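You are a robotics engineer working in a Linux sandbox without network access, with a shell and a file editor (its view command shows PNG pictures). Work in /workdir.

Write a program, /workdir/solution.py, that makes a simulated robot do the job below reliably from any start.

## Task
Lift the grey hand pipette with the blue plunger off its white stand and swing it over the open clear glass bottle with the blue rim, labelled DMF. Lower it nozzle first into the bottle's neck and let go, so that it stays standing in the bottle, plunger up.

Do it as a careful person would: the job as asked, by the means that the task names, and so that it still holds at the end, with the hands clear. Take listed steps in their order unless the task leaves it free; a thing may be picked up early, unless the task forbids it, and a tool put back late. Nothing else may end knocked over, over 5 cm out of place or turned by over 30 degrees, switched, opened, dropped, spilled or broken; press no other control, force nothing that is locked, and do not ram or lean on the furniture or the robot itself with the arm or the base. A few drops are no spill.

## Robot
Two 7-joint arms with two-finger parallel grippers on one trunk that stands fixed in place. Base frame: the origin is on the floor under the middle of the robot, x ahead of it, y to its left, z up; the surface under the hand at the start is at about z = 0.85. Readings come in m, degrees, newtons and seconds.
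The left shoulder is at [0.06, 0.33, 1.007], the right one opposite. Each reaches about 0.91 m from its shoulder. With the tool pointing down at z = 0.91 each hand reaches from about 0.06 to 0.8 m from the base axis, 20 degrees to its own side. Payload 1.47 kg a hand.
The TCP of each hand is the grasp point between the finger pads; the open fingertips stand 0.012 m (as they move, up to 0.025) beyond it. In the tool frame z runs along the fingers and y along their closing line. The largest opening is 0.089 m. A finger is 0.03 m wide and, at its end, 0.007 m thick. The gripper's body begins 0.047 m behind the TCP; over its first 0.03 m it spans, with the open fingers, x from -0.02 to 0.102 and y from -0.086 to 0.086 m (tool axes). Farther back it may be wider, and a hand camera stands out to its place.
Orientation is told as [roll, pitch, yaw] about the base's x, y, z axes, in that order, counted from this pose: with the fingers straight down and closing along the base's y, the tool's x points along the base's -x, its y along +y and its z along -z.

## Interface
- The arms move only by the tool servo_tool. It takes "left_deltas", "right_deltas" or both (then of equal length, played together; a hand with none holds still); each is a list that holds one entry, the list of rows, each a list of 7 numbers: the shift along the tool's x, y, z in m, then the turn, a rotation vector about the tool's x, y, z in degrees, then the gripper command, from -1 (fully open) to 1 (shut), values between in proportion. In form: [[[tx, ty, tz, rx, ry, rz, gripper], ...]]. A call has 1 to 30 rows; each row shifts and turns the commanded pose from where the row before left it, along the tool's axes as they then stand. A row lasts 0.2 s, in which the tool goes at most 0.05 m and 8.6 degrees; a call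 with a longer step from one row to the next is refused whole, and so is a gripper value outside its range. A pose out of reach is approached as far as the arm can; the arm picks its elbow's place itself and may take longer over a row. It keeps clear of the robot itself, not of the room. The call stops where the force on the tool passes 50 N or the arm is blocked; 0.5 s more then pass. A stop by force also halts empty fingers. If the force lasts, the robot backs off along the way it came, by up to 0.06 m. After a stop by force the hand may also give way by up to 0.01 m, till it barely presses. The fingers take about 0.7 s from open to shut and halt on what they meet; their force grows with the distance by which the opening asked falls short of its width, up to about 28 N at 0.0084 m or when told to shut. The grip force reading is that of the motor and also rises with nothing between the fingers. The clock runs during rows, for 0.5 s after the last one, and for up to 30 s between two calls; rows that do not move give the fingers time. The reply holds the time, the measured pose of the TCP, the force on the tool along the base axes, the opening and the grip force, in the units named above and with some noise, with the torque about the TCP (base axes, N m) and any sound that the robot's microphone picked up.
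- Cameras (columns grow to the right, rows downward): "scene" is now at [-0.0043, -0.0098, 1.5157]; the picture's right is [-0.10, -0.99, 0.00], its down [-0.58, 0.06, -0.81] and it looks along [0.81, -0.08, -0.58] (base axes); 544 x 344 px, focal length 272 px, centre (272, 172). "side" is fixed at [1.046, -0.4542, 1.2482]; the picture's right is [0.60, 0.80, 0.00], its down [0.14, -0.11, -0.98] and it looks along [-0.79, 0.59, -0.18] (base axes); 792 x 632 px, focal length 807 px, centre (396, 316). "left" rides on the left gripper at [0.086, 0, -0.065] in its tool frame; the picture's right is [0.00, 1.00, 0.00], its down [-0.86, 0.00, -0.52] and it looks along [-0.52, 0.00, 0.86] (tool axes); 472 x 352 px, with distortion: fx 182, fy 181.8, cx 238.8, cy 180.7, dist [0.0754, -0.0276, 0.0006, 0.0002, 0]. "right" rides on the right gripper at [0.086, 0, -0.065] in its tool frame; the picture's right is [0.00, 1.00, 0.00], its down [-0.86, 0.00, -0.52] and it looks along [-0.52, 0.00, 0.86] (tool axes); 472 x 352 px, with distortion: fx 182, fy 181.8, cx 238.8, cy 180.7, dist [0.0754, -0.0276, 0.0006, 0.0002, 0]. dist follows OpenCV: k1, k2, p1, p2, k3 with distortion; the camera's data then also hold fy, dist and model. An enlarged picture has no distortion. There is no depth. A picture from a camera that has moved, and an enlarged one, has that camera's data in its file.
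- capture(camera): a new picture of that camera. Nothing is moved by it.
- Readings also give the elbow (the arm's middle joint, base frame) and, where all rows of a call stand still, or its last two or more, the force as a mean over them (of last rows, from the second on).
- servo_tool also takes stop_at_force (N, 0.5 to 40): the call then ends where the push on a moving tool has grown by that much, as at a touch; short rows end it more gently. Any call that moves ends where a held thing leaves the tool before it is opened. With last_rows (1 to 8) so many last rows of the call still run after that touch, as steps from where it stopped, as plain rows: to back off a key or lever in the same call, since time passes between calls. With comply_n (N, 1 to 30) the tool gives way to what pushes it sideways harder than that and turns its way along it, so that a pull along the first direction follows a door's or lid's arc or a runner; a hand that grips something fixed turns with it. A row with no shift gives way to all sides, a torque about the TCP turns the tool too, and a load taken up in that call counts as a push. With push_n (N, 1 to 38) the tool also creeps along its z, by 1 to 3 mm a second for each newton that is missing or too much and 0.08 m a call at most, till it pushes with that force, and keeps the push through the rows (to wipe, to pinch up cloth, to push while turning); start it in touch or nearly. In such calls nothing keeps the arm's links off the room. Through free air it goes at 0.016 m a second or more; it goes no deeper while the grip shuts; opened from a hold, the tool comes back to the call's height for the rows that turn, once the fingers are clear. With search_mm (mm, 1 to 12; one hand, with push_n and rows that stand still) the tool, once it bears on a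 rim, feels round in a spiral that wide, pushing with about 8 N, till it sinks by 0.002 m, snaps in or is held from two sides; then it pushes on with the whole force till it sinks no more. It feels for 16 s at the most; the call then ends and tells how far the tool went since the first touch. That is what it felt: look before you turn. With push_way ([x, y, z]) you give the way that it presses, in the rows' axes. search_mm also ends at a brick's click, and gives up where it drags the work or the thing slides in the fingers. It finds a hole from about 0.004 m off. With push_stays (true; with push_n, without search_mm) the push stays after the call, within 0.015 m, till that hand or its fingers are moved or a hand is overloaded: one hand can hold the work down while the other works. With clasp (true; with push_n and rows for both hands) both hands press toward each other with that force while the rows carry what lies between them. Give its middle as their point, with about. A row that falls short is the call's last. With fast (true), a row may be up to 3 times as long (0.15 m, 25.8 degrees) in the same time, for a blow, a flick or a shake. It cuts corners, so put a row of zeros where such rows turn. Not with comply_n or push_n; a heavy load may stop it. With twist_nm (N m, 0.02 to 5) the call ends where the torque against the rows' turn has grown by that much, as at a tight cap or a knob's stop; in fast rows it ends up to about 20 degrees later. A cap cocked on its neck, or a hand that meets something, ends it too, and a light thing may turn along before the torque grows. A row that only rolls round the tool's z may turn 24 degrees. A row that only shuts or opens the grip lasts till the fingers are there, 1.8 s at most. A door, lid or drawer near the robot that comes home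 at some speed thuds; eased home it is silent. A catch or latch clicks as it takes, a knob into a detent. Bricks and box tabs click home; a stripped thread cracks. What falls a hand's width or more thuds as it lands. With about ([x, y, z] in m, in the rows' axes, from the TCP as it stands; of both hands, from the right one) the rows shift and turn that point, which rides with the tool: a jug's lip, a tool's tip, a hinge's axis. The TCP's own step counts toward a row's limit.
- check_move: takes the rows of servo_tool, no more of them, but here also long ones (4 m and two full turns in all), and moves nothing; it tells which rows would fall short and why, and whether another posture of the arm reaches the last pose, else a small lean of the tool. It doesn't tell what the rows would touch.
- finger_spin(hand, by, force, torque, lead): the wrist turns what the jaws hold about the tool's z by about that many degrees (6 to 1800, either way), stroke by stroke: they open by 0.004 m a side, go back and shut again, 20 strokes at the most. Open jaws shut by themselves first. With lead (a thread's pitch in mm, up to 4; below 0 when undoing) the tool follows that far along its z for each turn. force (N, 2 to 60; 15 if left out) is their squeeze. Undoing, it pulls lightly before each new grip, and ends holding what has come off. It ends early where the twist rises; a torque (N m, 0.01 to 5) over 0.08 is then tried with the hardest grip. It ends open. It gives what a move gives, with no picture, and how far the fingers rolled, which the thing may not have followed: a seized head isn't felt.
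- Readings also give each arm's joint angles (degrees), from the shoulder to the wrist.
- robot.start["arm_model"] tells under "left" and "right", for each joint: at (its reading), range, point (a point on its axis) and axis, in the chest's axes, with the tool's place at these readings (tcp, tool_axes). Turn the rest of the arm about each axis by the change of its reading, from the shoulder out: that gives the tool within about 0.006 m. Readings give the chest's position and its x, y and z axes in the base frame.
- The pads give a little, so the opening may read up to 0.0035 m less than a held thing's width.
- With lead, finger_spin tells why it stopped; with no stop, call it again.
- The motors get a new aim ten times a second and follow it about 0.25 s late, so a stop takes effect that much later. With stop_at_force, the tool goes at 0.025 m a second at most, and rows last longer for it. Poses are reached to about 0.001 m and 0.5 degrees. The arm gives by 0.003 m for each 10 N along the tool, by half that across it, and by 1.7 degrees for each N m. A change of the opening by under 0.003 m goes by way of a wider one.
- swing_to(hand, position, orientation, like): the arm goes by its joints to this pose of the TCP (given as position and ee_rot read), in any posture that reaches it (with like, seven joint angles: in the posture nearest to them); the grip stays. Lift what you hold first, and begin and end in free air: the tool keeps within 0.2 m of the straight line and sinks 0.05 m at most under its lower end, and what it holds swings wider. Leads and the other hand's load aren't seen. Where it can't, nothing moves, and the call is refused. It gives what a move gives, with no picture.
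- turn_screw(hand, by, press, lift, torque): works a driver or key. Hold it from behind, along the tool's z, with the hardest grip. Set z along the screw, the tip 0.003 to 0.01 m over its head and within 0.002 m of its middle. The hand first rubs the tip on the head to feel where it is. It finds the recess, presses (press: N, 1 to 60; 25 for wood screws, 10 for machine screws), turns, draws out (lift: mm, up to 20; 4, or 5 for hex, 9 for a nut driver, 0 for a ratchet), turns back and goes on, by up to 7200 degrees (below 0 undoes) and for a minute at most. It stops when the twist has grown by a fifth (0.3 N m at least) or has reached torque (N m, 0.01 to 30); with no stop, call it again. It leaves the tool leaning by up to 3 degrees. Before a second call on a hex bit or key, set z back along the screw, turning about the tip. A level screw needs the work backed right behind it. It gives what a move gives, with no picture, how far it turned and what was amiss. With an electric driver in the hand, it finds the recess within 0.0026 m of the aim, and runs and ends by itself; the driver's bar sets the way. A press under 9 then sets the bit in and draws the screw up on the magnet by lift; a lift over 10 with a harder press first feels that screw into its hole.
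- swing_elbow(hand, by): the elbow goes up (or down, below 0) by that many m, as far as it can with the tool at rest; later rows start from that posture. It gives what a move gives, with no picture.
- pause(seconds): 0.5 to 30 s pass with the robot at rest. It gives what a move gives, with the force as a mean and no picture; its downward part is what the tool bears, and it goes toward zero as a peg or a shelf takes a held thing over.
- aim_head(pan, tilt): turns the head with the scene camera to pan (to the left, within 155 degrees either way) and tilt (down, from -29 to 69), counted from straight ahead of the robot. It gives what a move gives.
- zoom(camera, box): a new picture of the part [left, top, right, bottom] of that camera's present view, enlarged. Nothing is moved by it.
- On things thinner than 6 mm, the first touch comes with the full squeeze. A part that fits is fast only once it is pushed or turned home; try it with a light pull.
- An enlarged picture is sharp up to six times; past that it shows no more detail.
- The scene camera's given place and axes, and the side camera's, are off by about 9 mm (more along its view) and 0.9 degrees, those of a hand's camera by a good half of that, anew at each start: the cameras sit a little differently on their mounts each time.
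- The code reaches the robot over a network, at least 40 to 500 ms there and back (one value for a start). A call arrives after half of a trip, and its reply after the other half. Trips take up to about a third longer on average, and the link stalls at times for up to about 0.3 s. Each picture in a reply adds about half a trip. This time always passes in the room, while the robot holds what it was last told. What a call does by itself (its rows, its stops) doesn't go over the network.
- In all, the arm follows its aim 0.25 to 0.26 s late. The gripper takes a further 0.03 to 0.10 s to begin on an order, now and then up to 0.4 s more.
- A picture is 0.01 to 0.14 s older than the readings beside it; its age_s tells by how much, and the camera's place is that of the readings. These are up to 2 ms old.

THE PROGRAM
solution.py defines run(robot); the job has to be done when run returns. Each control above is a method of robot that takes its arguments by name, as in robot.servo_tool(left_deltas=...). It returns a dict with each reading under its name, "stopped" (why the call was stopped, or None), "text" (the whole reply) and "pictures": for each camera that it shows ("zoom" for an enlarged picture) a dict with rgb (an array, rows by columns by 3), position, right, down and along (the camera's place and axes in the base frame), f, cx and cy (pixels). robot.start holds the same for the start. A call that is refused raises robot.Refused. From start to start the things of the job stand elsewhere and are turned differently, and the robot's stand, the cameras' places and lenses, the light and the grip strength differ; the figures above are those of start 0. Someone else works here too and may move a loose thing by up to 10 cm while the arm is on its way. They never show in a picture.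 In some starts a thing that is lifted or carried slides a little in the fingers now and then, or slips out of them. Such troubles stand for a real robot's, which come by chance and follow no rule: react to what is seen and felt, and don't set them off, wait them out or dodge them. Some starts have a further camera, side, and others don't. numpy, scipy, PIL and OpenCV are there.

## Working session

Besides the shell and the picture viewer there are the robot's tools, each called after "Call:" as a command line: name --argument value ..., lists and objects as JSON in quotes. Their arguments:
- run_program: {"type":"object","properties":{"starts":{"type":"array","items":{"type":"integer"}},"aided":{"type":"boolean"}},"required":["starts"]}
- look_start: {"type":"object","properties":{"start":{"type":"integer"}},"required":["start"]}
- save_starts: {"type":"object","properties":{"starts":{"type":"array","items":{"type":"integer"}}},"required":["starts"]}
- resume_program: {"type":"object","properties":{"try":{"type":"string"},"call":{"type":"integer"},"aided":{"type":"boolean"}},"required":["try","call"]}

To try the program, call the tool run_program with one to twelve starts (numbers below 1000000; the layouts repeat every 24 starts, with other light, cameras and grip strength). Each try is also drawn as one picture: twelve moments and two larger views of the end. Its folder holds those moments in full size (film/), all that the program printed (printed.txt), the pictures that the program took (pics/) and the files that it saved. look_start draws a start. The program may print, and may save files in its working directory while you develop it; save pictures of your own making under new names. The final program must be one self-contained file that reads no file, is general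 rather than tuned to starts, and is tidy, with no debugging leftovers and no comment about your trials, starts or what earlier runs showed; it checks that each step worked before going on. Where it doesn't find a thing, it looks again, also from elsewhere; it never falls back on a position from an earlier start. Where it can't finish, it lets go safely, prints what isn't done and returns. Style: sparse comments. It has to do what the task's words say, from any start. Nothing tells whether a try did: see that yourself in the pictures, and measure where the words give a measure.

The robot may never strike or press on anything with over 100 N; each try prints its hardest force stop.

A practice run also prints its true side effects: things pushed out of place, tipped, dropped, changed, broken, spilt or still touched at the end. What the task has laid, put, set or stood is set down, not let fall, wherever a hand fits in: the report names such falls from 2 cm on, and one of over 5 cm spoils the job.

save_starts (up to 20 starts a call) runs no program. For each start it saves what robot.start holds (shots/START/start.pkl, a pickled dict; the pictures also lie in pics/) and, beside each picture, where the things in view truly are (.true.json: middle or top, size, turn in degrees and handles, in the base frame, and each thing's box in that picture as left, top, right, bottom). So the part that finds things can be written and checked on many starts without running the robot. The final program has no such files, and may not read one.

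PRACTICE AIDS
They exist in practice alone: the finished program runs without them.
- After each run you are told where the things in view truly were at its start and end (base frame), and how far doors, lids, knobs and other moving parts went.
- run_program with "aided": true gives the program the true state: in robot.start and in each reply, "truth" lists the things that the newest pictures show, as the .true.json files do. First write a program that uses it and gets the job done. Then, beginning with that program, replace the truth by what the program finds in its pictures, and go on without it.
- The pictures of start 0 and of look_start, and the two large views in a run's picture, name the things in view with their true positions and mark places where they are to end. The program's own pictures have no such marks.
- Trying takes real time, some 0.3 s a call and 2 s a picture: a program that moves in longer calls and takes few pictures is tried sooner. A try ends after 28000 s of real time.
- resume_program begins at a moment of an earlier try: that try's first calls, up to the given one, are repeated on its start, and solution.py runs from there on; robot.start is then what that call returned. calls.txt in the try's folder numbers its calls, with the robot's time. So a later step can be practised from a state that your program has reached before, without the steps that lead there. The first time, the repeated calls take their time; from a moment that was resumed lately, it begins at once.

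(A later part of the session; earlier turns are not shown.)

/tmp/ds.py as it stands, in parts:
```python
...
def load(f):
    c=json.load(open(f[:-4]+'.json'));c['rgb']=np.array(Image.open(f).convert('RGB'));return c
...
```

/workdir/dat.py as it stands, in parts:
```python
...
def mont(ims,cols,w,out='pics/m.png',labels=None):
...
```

```bash
cd /workdir && cat src/d_robot.py
```

```text
# ---------------------------------------------------------------- the robot

class Link:
    """The robot with its latest readings."""

    def __init__(self, robot):
        self.robot, self.readings = robot, dict(robot.start)

    def call(self, control, **arguments):
        try:
            reply = getattr(self.robot, control)(**arguments)
        except self.robot.Refused as refusal:
            raise Setback(f"{control} was refused: {refusal}") from None
        self.readings.update(reply)
        return reply


class Camera:
    """A camera that zooms in on places."""

    def __init__(self, link, name):
        self.link, self.name = link, name
        self.lens = link.robot.start["pictures"][name]
        self.shift, self.twist = np.zeros(3), np.eye(3)
        self.calibrated = False

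    def given_pose(self):
        return camera_pose(self.lens)

    def zoom(self, box):
        return self.link.call("zoom", camera=self.name, box=[int(v) for v in box])["pictures"]["zoom"]

    def look(self, point, half):
        """An enlarged view of what lies within `half` of the point; None where that is out of view."""
        position, axes = self.given_pose()
        x, y, depth = ((point - position) @ axes - self.shift) @ self.twist
        height, width = self.lens["rgb"].shape[:2]
        if depth < 0.03:
            return None
        middle = np.array([self.lens["cx"], self.lens["cy"]]) + self.lens["f"] * np.array([x, y]) / depth
        if not (0 < middle[0] < width and 0 < middle[1] < height):
            return None
        size = np.clip(self.lens["f"] * half / depth, height / 12, height / 2) * np.array([width / height, 1])
        middle = np.clip(middle, size, [width, height] - size)
        picture = self.zoom([*(middle - size), *(middle + size)])
        position, axes = camera_pose(picture)
        return View(picture, position + axes @ self.shift, axes @ self.twist)

    def find(self, shape, around, half, sink=0.02, lean=1e-5, stances=None):
        """A sighting of the shape within about `half` of `around`, or None; by default upright at that height."""
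        stances = stances or [(around[2], UP)]
        view = self.look(around, half)
        found = shape.search(view, stances) if view else []
        if half < 0.07:
            fits = [shape.fit(view, guess, sink, lean) for score, guess in found[:5] if score > 0.25]
            seen = max(fits, key=lambda fit: fit.met, default=None)
            note("find", self.name, shape is RIM, len(stances), found and found[0][0], *(seen or ()))
            return seen if seen and seen.met > shape.least_met else None
        spots = []
        for score, guess in found:
            fresh = all(np.linalg.norm(view.project(guess.place) - view.project(spot)) > 15 for spot in spots)
            if score > 0.2 and fresh and np.linalg.norm(guess.place - around) < 2 * half:
                spots.append(guess.place)
        return surest(self.find(shape, spot, 0.05, sink, lean, stances) for spot in spots[:3])


class Head(Camera):
    def aim(self, pan, tilt):
        self.link.call("aim_head", pan=pan, tilt=tilt)
        self.lens = self.link.call("capture", camera=self.name)["pictures"][self.name]


class Hand(Camera):
    """An arm with its gripper and camera."""

    def __init__(self, link, name):
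        super().__init__(link, name)
        self.side = 1 if name == "left" else -1
        self.arm = Arm(link.robot.start, name)
        self.command, self.hold = -1.0, Hold()
        self.mount = self.on_tool(self.lens)
        self.parking, self.parked = pose([0.34, 0.43 * self.side, 1.32], 180.0 - 18 * self.side, 130.0), None
        self.staging = pose([0.43, 0.1 * self.side, 1.25], -15.0 * self.side, 30.0)
        self.lookout = pose([0.58, 0.26 * self.side, 1.25], -30.0 * self.side, 25.0)

    def read(self, what):
        return np.array(self.link.readings[f"{self.name}_{what}"])

    def tool(self):
        axes = Rotation.from_euler("xyz", self.read("ee_rot"), degrees=True).as_matrix() * [-1, 1, -1]
        return self.read("position"), axes

    def on_tool(self, picture):
        (tcp, axes), (position, camera_axes) = self.tool(), camera_pose(picture)
        return axes.T @ (position - tcp), axes.T @ camera_axes

    def given_pose(self):
        tcp, axes = self.tool()
        return tcp + axes @ self.mount[0], axes @ self.mount[1]

    def pose(self):
        tcp, axes = self.tool()
        return pose(tcp + BITE * axes[:, 2], np.degrees(np.arctan2(axes[0, 1], -axes[1, 1])),
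                    np.degrees(np.arctan2(-axes[2, 2], axes[2, 0])))

    def posture(self):
        return np.radians(self.read("joint angles"))[None]

    def holds(self):
        return self.command == 1 and 0.004 < self.read("grip_width") < BODY_WIDTH + 0.005

    def servo(self, rows, **options):
        return self.link.call("servo_tool", **{f"{self.name}_deltas": [rows]}, **options)["stopped"]

    def grip(self, width):
        self.command = float(1 - 2 * width / FULL_WIDTH)
        for _ in range(2):
            if not self.servo([[0.0] * 6 + [self.command]] * 2):
                break

    def glide(self, goal, step, **options):
        """Goes straight toward the pose. Returns how far from it the hand ends."""
        start, (tcp, axes), rows = self.pose(), self.tool(), []
        start[3] += 360 * round((goal[3] - start[3]) / 360)
        for next_tcp, next_axes in zip(*tcp_of(between(start, goal, step, 6))):
            twist = Rotation.from_matrix(axes.T @ next_axes).as_rotvec(degrees=True)
            rows.append(np.r_[(next_tcp - tcp) @ axes, twist, self.command].tolist())
            tcp, axes = next_tcp, next_axes
        rows += [[0.0] * 6 + [self.command]] * 2
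        for first in range(0, len(rows), 30):
            if self.servo(rows[first:first + 30], **options):
                break
        return np.linalg.norm(self.pose()[:3] - goal[:3])

    def move(self, goal, step=0.035, within=0.005):
        held = self.holds()
        for _ in range(2):
            off = self.glide(goal, step)
            if held and not self.holds():
                raise Setback("the pipette slipped out of the fingers")
            if off < within or self.link.readings["stopped"]:
                break
        if off > 0.01:
            raise Setback(f"the {self.name} hand stopped {off:.3f} m short")

    def swing(self, goal, posture):
        tcp, axes = tcp_of(goal)
        angles = Rotation.from_matrix(axes * [-1, 1, -1]).as_euler("xyz", degrees=True)
        self.link.call("swing_to", hand=self.name, position=tcp.tolist(), orientation=angles.tolist(),
                       like=np.degrees(posture).tolist())
        if np.linalg.norm(self.pose()[:3] - goal[:3]) > 0.02:
            raise Setback(f"the {self.name} arm did not finish its swing")

    def inspect(self):
        """Measures how the pipette sits in the fingers. Returns its sighting."""
        here, (_, axes) = self.pose(), self.tool()
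        for _ in range(3):
            up, across, ahead = (axes @ turn([0, np.radians(self.hold.tilt), 0])).T
            collar = here[:3] + self.hold.below * up + self.hold.short * ahead
            stances = [(collar[2] - slid, turn(lean * across) @ up)
                       for slid in (-0.008, 0, 0.008, 0.016) for lean in (-0.2, 0, 0.2)]
            seen = (self.find(HELD_HEAD, collar + 0.008 * up, 0.04, lean=0.2, stances=stances)
                    or self.find(HELD_HEAD, collar, 0.07, lean=0.2, stances=stances))
            if not seen or not self.holds():
                raise Setback("the pipette was not seen in the fingers")
            offset = seen.place - here[:3]
            self.hold = Hold(np.degrees(np.arctan2(-seen.axis @ axes[:, 2], seen.axis @ axes[:, 0])),
                             offset @ seen.axis, offset @ np.cross(seen.axis, across))
            note("hold", *self.hold)
            if np.linalg.norm(seen.place - collar) < 0.005:
                break
        return seen

    def park(self):
        """Takes the hand out of the head's view and the other arm's way, its camera toward the bench."""
        if self.parked is None:
            self.command = 0.8
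            self.move(self.parking, 0.045)
            self.parked = self.posture()[0]
        elif np.linalg.norm(self.pose()[:3] - self.parking[:3]) > 0.05:
            self.swing(self.parking, self.parked)

    def calibrate(self):
        """Finds how the camera really sits on the hand from its view of the fingers, and leaves them ajar."""
        if self.calibrated:
            self.grip(APPROACH_WIDTH)
            return
        shots = []
        for width, span in ((FULL_WIDTH, 0.72), (APPROACH_WIDTH, 0.5)):
            self.grip(width)
            middle = np.array([self.lens["cx"], self.lens["cy"] + 0.36 * self.lens["f"]])
            size = span * self.lens["f"] * np.array([1, 0.72])
            shots.append((self.zoom([*(middle - size), *(middle + size)]), float(self.read("grip_width"))))
        self.mount = self.on_tool(shots[-1][0])
        position, axes, met = fit_mount(shots, *self.mount)
        note("calibrate", met, (position - self.mount[0]) * 1e3)
        if met > 0.8:
            self.shift, self.twist = (position - self.mount[0]) @ self.mount[1], self.mount[1].T @ axes
            self.calibrated = True
```

```bash
cd /workdir && cat src/e_job.py; cat src/z_dev.py; cat src/y_drop.py; cat lg.sh
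```

```text
# ---------------------------------------------------------------- the job

class Job:
    def __init__(self, robot):
        self.link = Link(robot)
        self.head = Head(self.link, "scene")
        self.hands = [Hand(self.link, "left"), Hand(self.link, "right")]
        self.hand = None
        self.stand = self.rim = None
        self.facing = 0.0
        self.taken = self.rim_measured = False
        self.bearings = {}
        self.way_back = []
        self.delivery_doubts = np.zeros(len(DELIVERIES))
        self.hold_doubts = np.zeros(len(BENCH_HOLDS))

    def holding(self):
        return self.hand is not None and self.hand.holds()

    def idle_hand(self):
        return self.hands[self.hand is self.hands[0]]

    def carry_boxes(self):
        return room_boxes(self.stand) + [stand_box(self.stand, self.facing)]

    def bench_boxes(self):
        return room_boxes(self.stand, on_bench=True) + [stand_box(self.stand, self.facing), bottle_box(self.rim)]

    def delivery_merits(self, hand, posture, start):
        return hand.arm.rate_deliveries(posture, start[None], self.carry_boxes(), self.rim, hand.hold)[0]

    def bring_up(self, hand, posture):
        if self.hand is not None:
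            self.hand.move(self.hand.staging)
        self.hand = hand
        self.idle_hand().park()
        if self.rim is not None:
            self.watch_bottle()
        hand.swing(hand.staging, posture)

    def leave_trail(self):
        self.way_back.append(self.hand.pose())

    def retrace(self):
        while self.way_back:
            self.hand.move(self.way_back[-1], 0.025)
            self.way_back.pop()

    def withdraw(self):
        """Takes the working hand up into free air."""
        hand = self.hand
        if hand is None:
            return
        if not hand.holds():
            hand.grip(RELEASE_WIDTH if hand.command < 0 else APPROACH_WIDTH)
            if hand.pose()[2] < BENCH + 0.22:
                hand.glide(backed_off(hand.pose(), 0.06), 0.015, stop_at_force=10)
        self.retrace()
        if hand.pose()[2] < CARRY_HEIGHT - 0.01:
            hand.move(at_height(hand.pose(), CARRY_HEIGHT))

    # ---- finding things

    def viewpoints(self):
        for hand in self.hands:
            hand.park()
        self.hand = None
        self.head.aim(0, 38)
        yield from (self.head, *self.hands)
        for hand in self.hands:
            self.bring_up(hand, POSTURES[0])
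            hand.calibrate()
            yield hand
            hand.move(hand.lookout)
            yield hand

    @staticmethod
    def scan(camera, shape, height, **options):
        return surest(camera.find(shape, np.array([x, y, BENCH + height]), 0.22, **options)
                      for x, y in product((0.65, 0.42), (0.0, 0.35, -0.35)))

    def seen_in_bottle(self, camera):
        rest = np.r_[self.rim[:2], BENCH + 0.003 + PIPETTE_LENGTH]
        seen = camera.find(HEAD, rest, 0.06, sink=0.01, lean=0.3)
        return bool(seen) and np.linalg.norm(seen.place - rest) < 0.03 and seen.axis[2] > 0.9

    def survey(self):
        """Finds the bottle, and the pipette: "in bottle", "on stand" or "fallen" (with its sighting)."""
        rim = hung = fallen = None
        for camera in self.viewpoints():
            rim = rim or self.scan(camera, RIM, RIM_HEIGHT)
            if rim:
                self.rim, self.rim_measured = np.r_[rim.place[:2], BENCH + RIM_HEIGHT], False
            if self.taken:
                if self.seen_in_bottle(camera):
                    return "in bottle", None
                hung = hung or camera.find(HEAD, self.stand, 0.06)
                fallen = hung or fallen or self.scan(camera, HEAD, 0.02, lean=0.3, stances=FALLEN)
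            else:
                hung = hung or self.scan(camera, HEAD, FORK_HEIGHT)
            if rim and hung:
                self.stand = np.r_[hung.place[:2], BENCH + FORK_HEIGHT]
                return "on stand", None
            if rim and fallen:
                return "fallen", fallen
        raise Setback("the pipette was not found" if rim else "the bottle was not found", cost=5)

    def measure_bottle(self):
        """Measures the rim with the working hand's camera, from where it is or else from beside the bottle."""
        hand, views = self.hand, side_views(self.rim)
        for tries_left in range(4, -1, -1):
            seen = hand.find(RIM, self.rim, 0.14, sink=0.002)
            if seen and seen.met > 0.7:
                self.rim, self.rim_measured = seen.place, True
                self.retrace()
                return
            here = hand.pose()
            _, room = hand.arm.follow(hand.posture().repeat(len(views), 0), [here, views],
                                      self.carry_boxes(), APPROACH_WIDTH, hand.hold)
            views = views[room > 0.01]
            if not len(views) or not tries_left:
                break
            nearest = np.linalg.norm((views - here) * [1, 1, 1, 0.003, 0], axis=1).argmin()
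            self.leave_trail()
            hand.move(views[nearest])
            views = np.delete(views, nearest, 0)
        raise Setback("the bottle was not seen", cost=3)

    def watch_bottle(self):
        """Whether the cameras that stand still see the bottle where they last saw it."""
        stayed = True
        for camera in (self.head, self.idle_hand()):
            seen = camera.find(RIM, self.rim, 0.14)
            if seen:
                eye = camera.given_pose()[0]
                before, within = self.bearings.get(camera, (unit(self.rim - eye), 0.05))
                self.bearings[camera] = unit(seen.place - eye), 0.0025
                stayed &= np.linalg.norm(unit(seen.place - eye) - before) < within
                note("watch", camera.name, np.linalg.norm(unit(seen.place - eye) - before) * 1e3, within)
        return stayed

    # ---- from the stand

    def choose_arm(self):
        """Brings up the arm that does the job with the most room. Returns the grasp yaw and whether it swung."""
        things = self.stand, self.facing, self.rim
        if self.hand is not None:
            stay, _, stay_yaw = self.hand.arm.plan_fetch(self.hand.posture(), self.hand.pose(), *things)
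            note("stay", stay, stay_yaw)
            if stay > 0.055:
                return stay_yaw, False
        plans = [hand.arm.plan_fetch(POSTURES, hand.staging, *things) for hand in self.hands]
        best = int(plans[1][0] > plans[0][0] + 0.003)
        merit, posture, yaw = plans[best]
        note("plans", [(round(float(p[0]), 4), int(np.degrees(p[1][0]).round()), float(p[2])) for p in plans])
        if self.hand is not None and stay > max(0, merit - 0.012):
            return stay_yaw, False
        if merit < 0:
            raise Setback("neither arm can take the pipette to the bottle")
        self.bring_up(self.hands[best], posture)
        return yaw, True

    def study(self, yaw):
        """Measures stand and bottle from above the stand's front."""
        hand = self.hand
        hand.move(fetch_route(self.stand, self.facing, yaw)[0])
        hand.calibrate()
        seen = hand.find(HEAD, self.stand, 0.15)
        if not seen:
            raise Setback("the pipette was not seen on its stand")
        self.stand = seen.place
        facing, met = plate_yaw(hand.look(self.stand - 0.2 * UP, 0.12), self.stand)
        note("facing", facing, met)
        if met > 0.6:
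            self.facing = facing
        self.measure_bottle()

    def take(self):
        yaw, _ = self.choose_arm()
        for _ in range(3):
            self.study(yaw)
            yaw, swung = self.choose_arm()
            if not swung:
                break
        else:
            raise Setback("no arm suits the stand and the bottle")
        hand = self.hand
        for stage, step, within in ((1, 0.035, 0.005), (2, 0.025, 0.003), (3, 0.012, 0.0012)):
            hand.move(fetch_route(self.stand, self.facing, yaw)[stage], step, within)
            seen = hand.find(HEAD, self.stand, 0.05)
            if not seen or np.linalg.norm(seen.place - self.stand) > 0.006:
                raise Setback("the pipette is not where it was")
            self.stand = seen.place
        grasp, lifted, out, tipped, up = fetch_route(self.stand, self.facing, yaw)[3:]
        hand.grip(0)
        hand.hold = Hold()
        try:
            if not hand.holds():
                raise Setback("the fingers did not close on the pipette")
            hand.move(lifted, within=0.0015)
            if hand.inspect().place[2] < self.stand[2] + 0.003:
                raise Setback("the pipette did not come up with the fingers")
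        except Setback:
            hand.glide(grasp, 0.01)
            hand.grip(APPROACH_WIDTH)
            raise
        self.taken = True
        hand.move(out, 0.015)
        hand.move(tipped)
        hand.move(up)

    # ---- from and to the bench

    def plan_pick(self, hand, posture, start, fallen):
        """The cost of the best hold that this arm can get on the fallen pipette, its number and the route."""
        lows = [bench_grasp(fallen, hold) for hold in BENCH_HOLDS]
        room, routes = hand.arm.plan_bench(posture, start, lows, BENCH_HOLDS, self.bench_boxes())
        cost = np.where(room > 0.002, np.arange(len(lows)) + self.hold_doubts - 200 * room, np.inf)
        note("pick", hand.name, (room * 1e3).round())
        return cost.min(), cost.argmin(), routes[cost.argmin()]

    def find_fallen(self, fallen, half):
        return self.hand.find(HEAD, fallen.place, half, lean=0.3, stances=FALLEN + [(fallen.place[2], fallen.axis)])

    def go_over(self, route):
        """Follows a bench route up to its hover."""
        for goal in route[:-1]:
            self.leave_trail()
            self.hand.move(goal)
        self.leave_trail()

    def pick_up(self, fallen):
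        options = []
        for hand, posture in product(self.hands, POSTURES):
            hand.hold = Hold()
            delivers = self.delivery_merits(hand, posture[None], hand.staging).max() > 0
            cost = self.plan_pick(hand, posture, hand.staging, fallen)[0]
            options.append((cost + 4 * (not delivers), hand, posture))
        _, hand, posture = min(options, key=lambda option: option[0])
        self.bring_up(hand, posture)
        hand.calibrate()
        self.measure_bottle()
        fallen = self.find_fallen(fallen, 0.1) or fallen
        cost, number, route = self.plan_pick(hand, hand.posture(), hand.pose(), fallen)
        if cost == np.inf:
            raise Setback("the fallen pipette is out of reach", cost=5)
        note("hold number", number, route[2])
        hand.hold = BENCH_HOLDS[number]
        self.hold_doubts += [6 * (abs(hold.below - hand.hold.below) < 0.015) for hold in BENCH_HOLDS]
        self.go_over(route)
        for half in (0.1, 0.06):
            fallen = self.find_fallen(fallen, half)
            if not fallen:
                raise Setback("the fallen pipette is not where it was", cost=2)
            hand.move(at_height(bench_grasp(fallen, hand.hold), route[-2][2]), within=0.002)
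        if hand.glide(bench_grasp(fallen, hand.hold), 0.01, stop_at_force=2.5) > 0.006:
            raise Setback("something is in the way of the fallen pipette", cost=3)
        hand.grip(0)
        if not hand.holds():
            raise Setback("the fingers did not close on the fallen pipette", cost=2)
        self.hold_doubts[:] = 0
        if number > 1:
            self.lay_down()
            raise Setback("the pipette had to be laid down for a better hold")
        self.withdraw()

    def lay_down(self):
        """Lays the held pipette on the free strip of the bench beside the stand."""
        hand = self.hand
        del self.way_back[:2]
        self.retrace()
        slope = np.radians(LYING_SLOPE)
        spots = [Sighting(self.stand * [1, 1, 0] + [-0.08, y + 0.07 * way, BENCH + COLLAR_RADIUS],
                          np.array([0, way * np.cos(slope), np.sin(slope)]))
                 for y in (0.22, 0.32, -0.22) for way in (1, -1)]
        lows = [bench_grasp(spot, hand.hold) for spot in spots]
        room, routes = hand.arm.plan_bench(hand.posture(), hand.pose(), lows, [hand.hold] * 6, self.bench_boxes())
        note("lay", room * 1e3)
        if room.max() < 0.002:
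            raise Setback("there is no place to lay the pipette down")
        route = routes[(room - 0.001 * np.arange(6)).argmax()]
        self.go_over(route)
        if hand.glide(route[-1], 0.01, stop_at_force=3) > 0.012:
            raise Setback("the place for the pipette is not free")
        hand.grip(APPROACH_WIDTH)

    # ---- into the bottle

    def go_over_bottle(self):
        """Brings the pipette over the bottle in a posture that can lower it. Returns the hand's yaw."""
        hand = self.hand
        for over in (False, True, True):
            merits = self.delivery_merits(hand, hand.posture(), hand.pose())
            if merits.max() < 0:
                break
            stays = over & (np.abs(DELIVERIES[:, 0] - hand.pose()[3]) < 3)
            best = np.where(merits > 0, merits - self.delivery_doubts + 0.005 * stays, -np.inf).argmax()
            yaw, nod, lift = DELIVERIES[best]
            note("delivery", merits[best], yaw, nod, lift)
            if stays[best]:
                if lift:
                    self.link.call("swing_elbow", hand=hand.name, by=lift)
                self.delivery_doubts += 0.003 * (np.abs(DELIVERIES[:, 0] - yaw) < 25)
                self.delivery_doubts += 0.003 * (DELIVERIES[:, 2] <= lift)
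                return yaw
            goal = delivery_route(self.rim, yaw, hand.hold)[0]
            if nod:
                hand.move(midway(hand.pose(), goal, nod))
            hand.move(goal)
            hand.inspect()
        self.lay_down()
        raise Setback(f"the {hand.name} arm cannot lower the pipette into the bottle")

    def lower(self, yaw):
        hand = self.hand
        self.leave_trail()
        hand.move(delivery_route(self.rim, yaw, hand.hold)[1], 0.025, 0.002)
        if not self.watch_bottle():
            raise Setback("the bottle is not where it was")
        for stage in (2, 3):
            seen = hand.inspect()
            note("aim", np.cross(self.rim - seen.place, seen.axis) * 1e3)
            if np.linalg.norm(np.cross(self.rim - seen.place, seen.axis)) > 0.007:
                raise Setback("the pipette does not point into the neck")
            self.leave_trail()
            off = hand.glide(delivery_route(self.rim, yaw, hand.hold)[stage], 0.012, stop_at_force=4)
            if off > 0.01 or not hand.holds():
                raise Setback("the pipette did not go into the neck")
        self.way_back.clear()

    def put(self):
        hand = self.hand
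        if abs(hand.pose()[4] - CARRY_TILT) > 10:
            hand.move(pose(hand.pose()[:3], hand.pose()[3], CARRY_TILT))
        hand.inspect()
        if not self.rim_measured:
            self.measure_bottle()
        self.rim_measured = False
        yaw = self.go_over_bottle()
        self.lower(yaw)
        hand.grip(hand.read("grip_width") + 0.004)
        hand.grip(RELEASE_WIDTH)
        back, up = delivery_route(self.rim, yaw, hand.hold)[4:]
        hand.move(back, 0.012)
        stands = self.seen_in_bottle(hand)
        hand.move(up)
        if not stands:
            raise Setback("the pipette was not seen standing in the bottle")

    def attempt(self):
        self.withdraw()
        if not self.holding():
            state, fallen = self.survey()
            if state == "in bottle":
                return
            if state == "on stand":
                self.take()
            else:
                self.pick_up(fallen)
        self.put()

    def run(self):
        patience = 10
        while patience > 0:
            try:
                self.attempt()
                print("Done: the pipette stands in the bottle.")
                return
            except Setback as setback:
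                print(f"Setback: {setback}.")
                patience -= setback.cost
        try:
            self.withdraw()
            if self.holding():
                self.lay_down()
                self.withdraw()
        except Setback as setback:
            print(f"Setback: {setback}.")
        print("Not done: the pipette does not stand in the bottle.")


def run(robot):
    Job(robot).run()


# ---- development wrapper
_LOG = open("log.txt", "w")
np.set_printoptions(precision=4, suppress=True, linewidth=220)


def note(*a):
    print("   #", *[round(float(x), 3) if isinstance(x, (float, np.floating)) else x for x in a], file=_LOG, flush=True)


_call = Link.call
_n = [0]


def _logged(self, control, **k):
    try:
        r = _call(self, control, **k)
    except Setback as e:
        print("REFUSED", e, file=_LOG, flush=True)
        raise
    _n[0] += 1
    h = k.get("hand") or ("left" if "left_deltas" in k else "right" if "right_deltas" in k else None)
    o = f"{_n[0]} t={r.get('clock')} {control} "
    if h and control != "check_move":
        o += f"{h[0]} {r.get(h+'_position')} {r.get(h+'_ee_rot')} q{np.round(r.get(h+'_joint angles')).astype(int).tolist()} F{r.get(h+'_contact_force')} w{r.get(h+'_grip_width')} {r.get(h+'_finger_force')} {r.get('stopped') or ''}"
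        o += " ".join(f" {a}={b}" for a, b in r.items() if "sound" in a or "micro" in a or "hear" in a)
    else:
        o += str(k)[:80]
    T = {t["name"]: t for t in r.get("truth", [])}
    if r.get("pictures"):
        o += " ".join(f" {n.split()[-1]}{T[n]['centre']}{T[n].get('tilt')}" for n in ("hand pipette", "glass bottle", "pipette stand") if n in T)
    print(o, file=_LOG, flush=True)
    if r.get("stopped"):
        print("   TEXT", r["text"][:600].replace("\n", " | "), file=_LOG, flush=True)
    return r


Link.call = _logged
_init = Setback.__init__
Setback.__init__ = lambda s, *a, **k: (note("SETBACK", *a), _init(s, *a, **k))[1]

# ---- dev: deliberate drop
_move = Hand.move
_st = {}
_take = Job.take


def _dmove(self, goal, *a, **k):
    if "rng" not in _st:
        _st["rng"] = np.random.default_rng(int(abs(self.link.robot.start["left_position"][0]) * 1e4))
        _st["leg"], _st["f"] = _st["rng"].choice([0, 1, 1]), _st["rng"].uniform(0.15, 1.0)
    if self.holds() and goal[2] > CARRY_HEIGHT - 0.001 and _st["leg"] >= 0:
        _st["leg"] -= 1
        if _st["leg"] < 0:
            p = self.pose()
            self.glide(p + _st["f"] * (goal - p), 0.035)
            note("DROP at", self.pose())
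            d = _st["rng"].normal(0, 0.004, 2).tolist()
            self.servo([[0, d[0], 0.004, 0, 0, 0, 0.3], [0, 2 * d[0], 0.008, 0, 0, 0, 0.1], [0] * 6 + [0.1], [0] * 6 + [0.1]])
            self.grip(0)
            raise Setback("dropped on purpose")
    return _move(self, goal, *a, **k)


Hand.move = _dmove
#!/bin/bash
# compact log: lg.sh run_dir [from] [to]
grep -v ' zoom \| capture ' runs/$1/log.txt | sed -e 's/servo_tool //' -e 's/, /,/g' -e 's/  */ /g' | cut -c1-${4:-190} | sed -n "${2:-1},${3:-400}p"
```

```bash
cd /workdir && ls runs | tail -20; ./lg.sh 020_start7 1 75 230 2>/dev/null || ls runs
```

```text
012_start29
012_start31
012_start32
012_start34
013_start25
014_start25
015_start1014
015_start25
015_start34
016_start25
016_start34
017_start25
017_start34
018_start19
019_start25
019_start4
020_start13
020_start25
020_start34
020_start7
1 t=3.0 l [0.336,0.4313,1.3236] [0.1,-40.2,-18.1] q[68,-70,-20,103,-42,102,-169] F[-0.3,0.4,0.1] w0.0092 0.0 
2 t=6.0 r [0.3374,-0.4307,1.3242] [0.0,-40.1,18.0] q[68,-69,-20,103,-42,102,-169] F[-0.2,-0.6,-0.1] w0.0095 0.0 
3 t=7.2 aim_head {'pan': 0,'tilt': 38}
 # find scene True 1 0.736 [0.6051 0.1795 0.9872] [-0. -0. 1.] 1.0
 # find scene False 1 0.946 [ 0.5442 -0.1816 1.0612] [ 0. -0. 1.] 0.975
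 # plans [(0.0766,64,0.0),(0.0755,64,-18.0)]
 # find scene True 1 0.734 [0.6049 0.1794 0.9873] [-0. -0. 1.] 1.0
 # watch scene 4.532 0.05
 # find right True 1 0.835 [0.6061 0.1884 0.9888] [-0. -0. 1.] 0.938
 # watch right 4.369 0.05
13 t=16.1 swing_to l [0.4262,0.101,1.2519] [-0.3,59.9,164.7] q[60,-43,-13,132,-53,46,54] F[0.4,-0.8,-0.8] w0.0092 0.0 
14 t=18.9 l [0.4136,-0.182,1.2117] [0.2,70.1,-179.9] q[59,10,17,90,-75,74,95] F[-0.8,0.7,-0.2] w0.0092 0.0 
15 t=20.5 l [0.4138,-0.1817,1.2117] [0.2,70.1,-179.9] q[59,10,17,90,-75,74,95] F[-0.4,-0.2,0.1] w0.089 0.1 
17 t=22.0 l [0.4138,-0.1817,1.2117] [0.2,70.1,-179.9] q[59,10,17,90,-75,74,95] F[0.6,-0.4,-0.1] w0.0451 0.0 
 # calibrate 1.0 [-2.8514 3.3324 13.7356]
 # find left False 1 0.977 [ 0.5495 -0.1705 1.0649] [0. 0. 1.] 0.738
 # facing 0.0 0.895
 # find left True 1 0.871 [0.6052 0.1902 0.9919] [-0. -0. 1.] 0.912
 # stay 0.077 0.0
24 t=25.4 l [0.4344,-0.1708,1.0746] [0.1,82.0,-179.9] q[60,16,14,108,-96,74,123] F[-0.4,0.5,-0.4] w0.0451 0.1 
 # find left False 1 0.938 [ 0.5498 -0.1703 1.0647] [0. 0. 1.] 0.988
26 t=27.2 l [0.4799,-0.1705,1.0333] [0.9,89.8,-179.0] q[60,25,11,107,-107,78,132] F[0.5,0.2,-0.3] w0.0451 0.1 
 # find left False 1 0.803 [ 0.5501 -0.1701 1.0648] [-0. 0. 1.] 0.988
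28 t=29.6 l [0.546,-0.1691,1.0331] [171.5,89.7,-8.4] q[57,29,5,100,-110,70,132] F[0.0,0.5,-1.0] w0.0451 0.0 
29 t=30.8 l [0.5446,-0.1705,1.0344] [2.1,89.8,-177.8] q[57,29,6,100,-110,70,131] F[0.6,0.5,-0.2] w0.0451 0.1 
 # find left False 1 0.934 [ 0.5504 -0.1702 1.0646] [0. 0. 1.] 0.95
31 t=32.4 l [0.5447,-0.1705,1.0344] [1.4,89.8,-178.5] q[57,29,6,100,-110,70,131] F[0.6,-0.4,-0.4] w0.0206 28.3 
32 t=33.6 l [0.5456,-0.1705,1.039] [130.7,90.0,-49.4] q[57,29,6,100,-110,70,131] F[-0.6,-0.1,-0.8] w0.0206 28.1 
 # find left False 12 0.944 [ 0.5509 -0.1706 1.0691] [-0.0051 0.0025 1. ] 0.975
 # hold 0.291 0.03 0.0
34 t=35.8 l [0.4886,-0.1696,1.0392] [159.3,89.9,-20.8] q[61,24,8,106,-107,76,132] F[0.5,-0.6,-1.3] w0.0214 23.1 
35 t=38.0 l [0.4896,-0.1707,1.059] [-180.0,83.2,-0.2] q[62,25,7,106,-112,80,134] F[0.6,-0.1,2.1] w0.0189 23.7 
36 t=40.2 l [0.4892,-0.1697,1.2387] [-179.6,82.9,0.6] q[60,13,8,96,-106,73,113] F[1.1,-0.4,-0.6] w0.0186 23.6 
 # find left False 12 []
 # SETBACK the pipette was not seen in the fingers
 # find left False 12 []
 # SETBACK the pipette was not seen in the fingers
 # find left False 12 []
 # SETBACK the pipette was not seen in the fingers
 # find left False 12 []
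 # SETBACK the pipette was not seen in the fingers
 # find left False 12 []
 # SETBACK the pipette was not seen in the fingers
 # find left False 12 []
 # SETBACK the pipette was not seen in the fingers
 # find left False 12 []
 # SETBACK the pipette was not seen in the fingers
 # find left False 12 []
 # SETBACK the pipette was not seen in the fingers
 # find left False 12 []
 # SETBACK the pipette was not seen in the fingers
 # find left False 12 []
 # SETBACK the pipette was not seen in the fingers
 # lay [-1000. -1000. -1000. -1000. -1000. -1000.]
 # SETBACK there is no place to lay the pipette down
```

```bash
cd /workdir && ls runs/020_start7 runs/020_start7/pics | head -70; cat dat.py; cat src/y_meas.py src/y_level.py; cat /tmp/ds.py
```

```text
runs/020_start7:
calls.txt
film
film.png
log.txt
pics
printed.txt
solution.py

runs/020_start7/pics:
000_left.json
000_left.png
000_right.json
000_right.png
000_scene.json
000_scene.png
000_side.json
000_side.png
005_scene.json
005_scene.png
006_zoom.json
006_zoom.png
007_zoom.json
007_zoom.png
008_zoom.json
008_zoom.png
009_zoom.json
009_zoom.png
010_zoom.json
010_zoom.png
011_zoom.json
011_zoom.png
012_zoom.json
012_zoom.png
013_zoom.json
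013_zoom.png
018_zoom.json
018_zoom.png
021_zoom.json
021_zoom.png
022_zoom.json
022_zoom.png
023_zoom.json
023_zoom.png
024_zoom.json
024_zoom.png
025_zoom.json
025_zoom.png
026_zoom.json
026_zoom.png
028_zoom.json
028_zoom.png
031_zoom.json
031_zoom.png
034_zoom.json
034_zoom.png
038_zoom.json
038_zoom.png
043_zoom.json
043_zoom.png
044_zoom.json
044_zoom.png
045_zoom.json
045_zoom.png
046_zoom.json
046_zoom.png
047_zoom.json
047_zoom.png
048_zoom.json
048_zoom.png
import pickle,glob,numpy as np
from PIL import Image,ImageDraw
def load(pat='runs/007_*'):
    return {f.split('start')[1].split('/')[0]:pickle.load(open(f,'rb')) for f in sorted(glob.glob(pat+'/data.pkl'))}
def mont(ims,cols,w,out='pics/m.png',labels=None):
    ims=[Image.fromarray(np.ascontiguousarray(i)).convert('RGB') for i in ims]
    ims=[i.resize((w,int(i.height*w/i.width)),Image.LANCZOS) for i in ims]
    h=max(i.height for i in ims);m=Image.new('RGB',(cols*w,h*((len(ims)+cols-1)//cols)))
    for k,i in enumerate(ims):
        if labels: ImageDraw.Draw(i).text((3,3),str(labels[k]),fill=(255,0,0))
        m.paste(i,((k%cols)*w,(k//cols)*h))
    m.save(out)

def run(robot):
    j = Job(robot)
    j.survey()
    side = Camera(j.link, "side")
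    side.look(j.stand - 0.02 * UP, 0.06)
    side.look(j.stand - 0.1 * UP, 0.13)
    side.look(j.rim - 0.02 * UP, 0.05)
    side.look(j.rim - 0.07 * UP, 0.09)
    h = j.hands[0]
    j.bring_up(h, POSTURES[0]); h.calibrate()
    h.move(pose(j.stand + [0.0, 0.14, 0.15], -60, 10))
    h.move(pose(j.stand + [0.01, 0.10, 0.0], -88, 0))
    h.look(j.stand - 0.02 * UP, 0.06)
    h.look(j.stand - 0.08 * UP, 0.12)
    print(h.shift, h.twist)
    h.move(pose(j.stand + [0.0, 0.14, 0.15], -60, 10))

def run(robot):
    class H(Hand):
        def __init__(s, link):
            s.link, s.name, s.side, s.command = link, "left", 1, 1.0
    link = Link(robot); h = H(link)
    p = h.pose()
    h.glide(at_height(p, CARRY_HEIGHT), 0.035)
    link.call("capture", camera="left")
import sys; sys.path.insert(0,'/workdir')
from core import *
import glob,json
from dat import mont
from PIL import Image
def load(f):
    c=json.load(open(f[:-4]+'.json'));c['rgb']=np.array(Image.open(f).convert('RGB'));return c
if __name__=='__main__':
  ims=[]
  for f in sorted(glob.glob('runs/019_start25/pics/*zoom.png'))[-16:]:
    c=load(f);p,a=camera_pose(c)
    if p[2]>1.45 or p[1]<-.3: continue
    V=View(c,p,a);z=p[2]-0.066
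    fo=HEAD.search(V,[(z+d,UP) for d in(-.005,0,.005)])
    if not fo: continue
    s=max((HEAD.fit(V,g,.02,.2) for _,g in fo[:3]),key=lambda s:s.met)
    pts,n=HEAD.outline(V,s.place,axes_along(s.axis));uv=V.project(s.place+pts@axes_along(s.axis).T)
    seen,ok=V.edges(V.chroma,uv,n,max(2,.0006*V.f/.075),22)
    im=c['rgb'].copy()
    for u,w,o in zip(uv,seen,ok): cv2.circle(im,tuple(u.round().astype(int)),2,((0,255,0) if np.linalg.norm(u-w)<max(1,.0004*V.f/.075) else (255,255,0)) if o else (255,0,0),-1)
    ims.append(im);print(f,V.f,s)
  mont(ims[:6],3,560)
```

```bash
cd /workdir && python -c "
from dat import mont
from PIL import Image; import numpy as np
ims=[np.array(Image.open(f'runs/020_start7/pics/{n}.png').convert('RGB')) for n in ('034_zoom','038_zoom','043_zoom')]
import glob
fs=sorted(glob.glob('runs/020_start7/film/*'));print(fs)
ims+= [np.array(Image.open(f).convert('RGB')) for f in fs[-3:]]
mont(ims,3,620)"
```

```text
['runs/020_start7/film/00_0s.png', 'runs/020_start7/film/01_6s.png', 'runs/020_start7/film/02_7s.png', 'runs/020_start7/film/03_7s.png', 'runs/020_start7/film/04_16s.png', 'runs/020_start7/film/05_22s.png', 'runs/020_start7/film/06_27s.png', 'runs/020_start7/film/07_32s.png', 'runs/020_start7/film/08_38s.png', 'runs/020_start7/film/09_38s.png', 'runs/020_start7/film/10_43s.png', 'runs/020_start7/film/11_44s.png']
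```

View /workdir/pics/m.png

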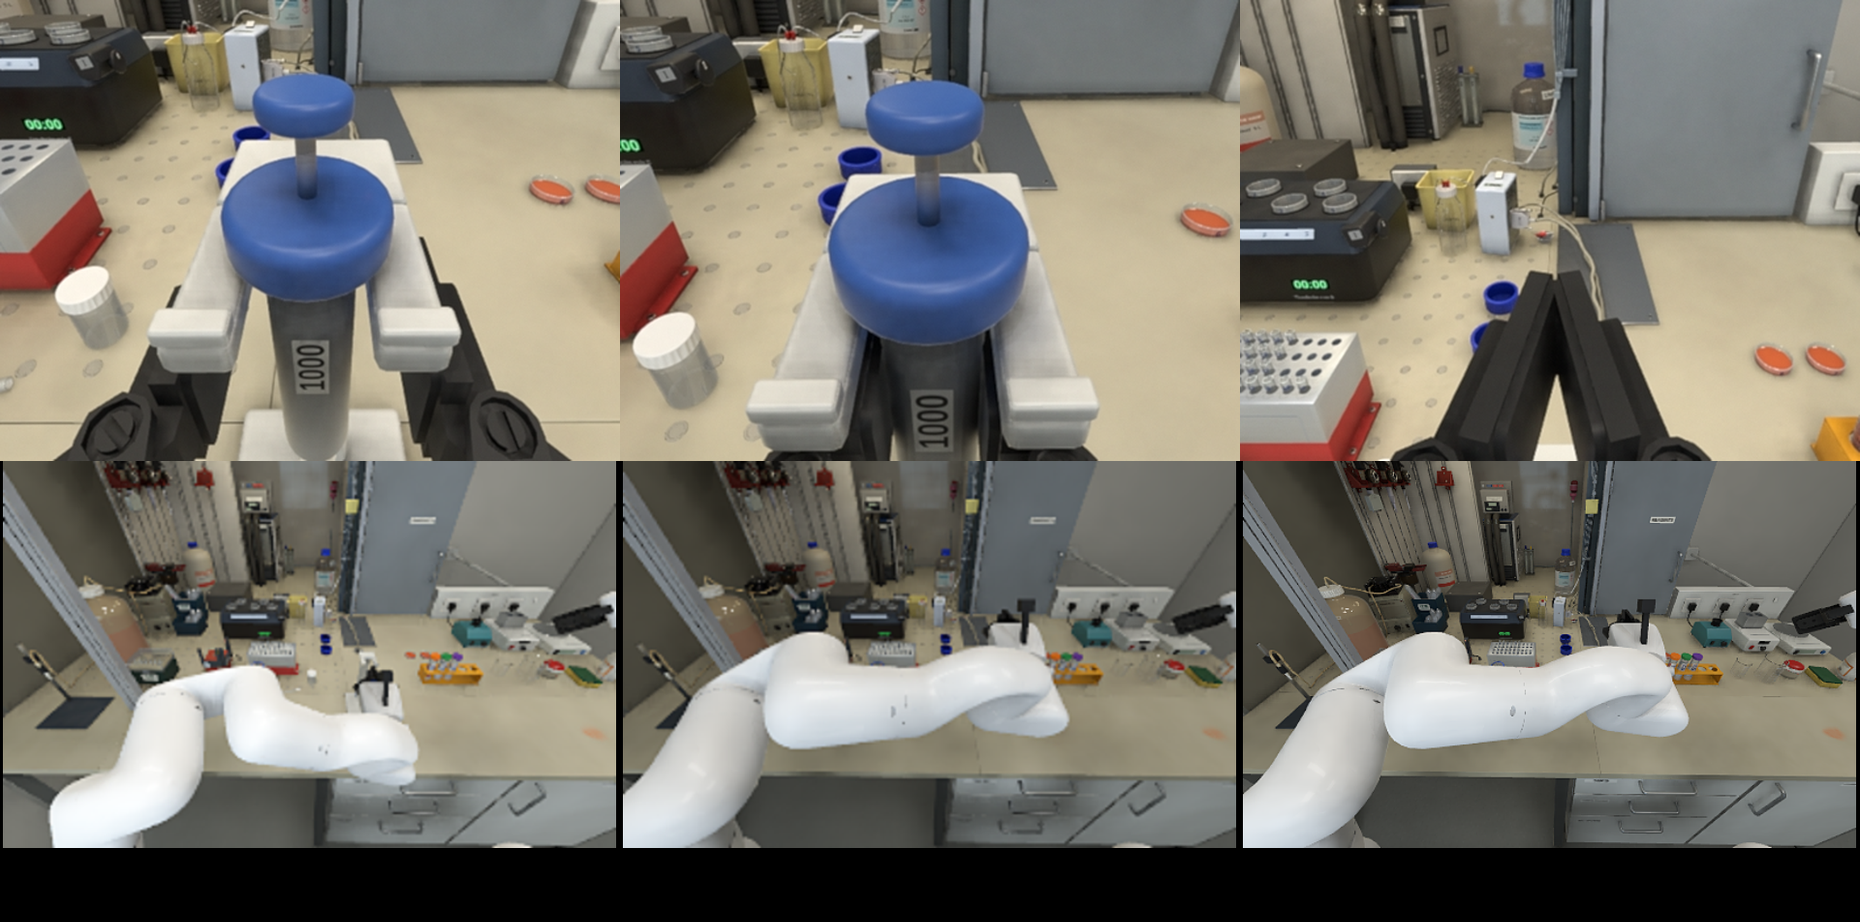

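```bash
cd /workdir && python -c "
from PIL import Image; import json
im=Image.open('runs/020_start7/pics/044_zoom.png');print(im.size);print(json.load(open('runs/020_start7/pics/044_zoom.json')))"; cat runs/020_start7/printed.txt | tail -5
```

```text
(472, 351)
{'position': [0.4144, -0.1697, 1.3162], 'right': [0.0035, -1.0, -0.0007], 'down': [-0.4067, -0.0008, -0.9136], 'along': [0.9136, 0.0035, -0.4067], 'f': 191.9, 'cx': 244.4, 'cy': 173.8, 'age_s': 0.094}
Setback: the pipette was not seen in the fingers.
Setback: the pipette was not seen in the fingers.
Setback: the pipette was not seen in the fingers.
Setback: there is no place to lay the pipette down.
Not done: the pipette does not stand in the bottle.
```

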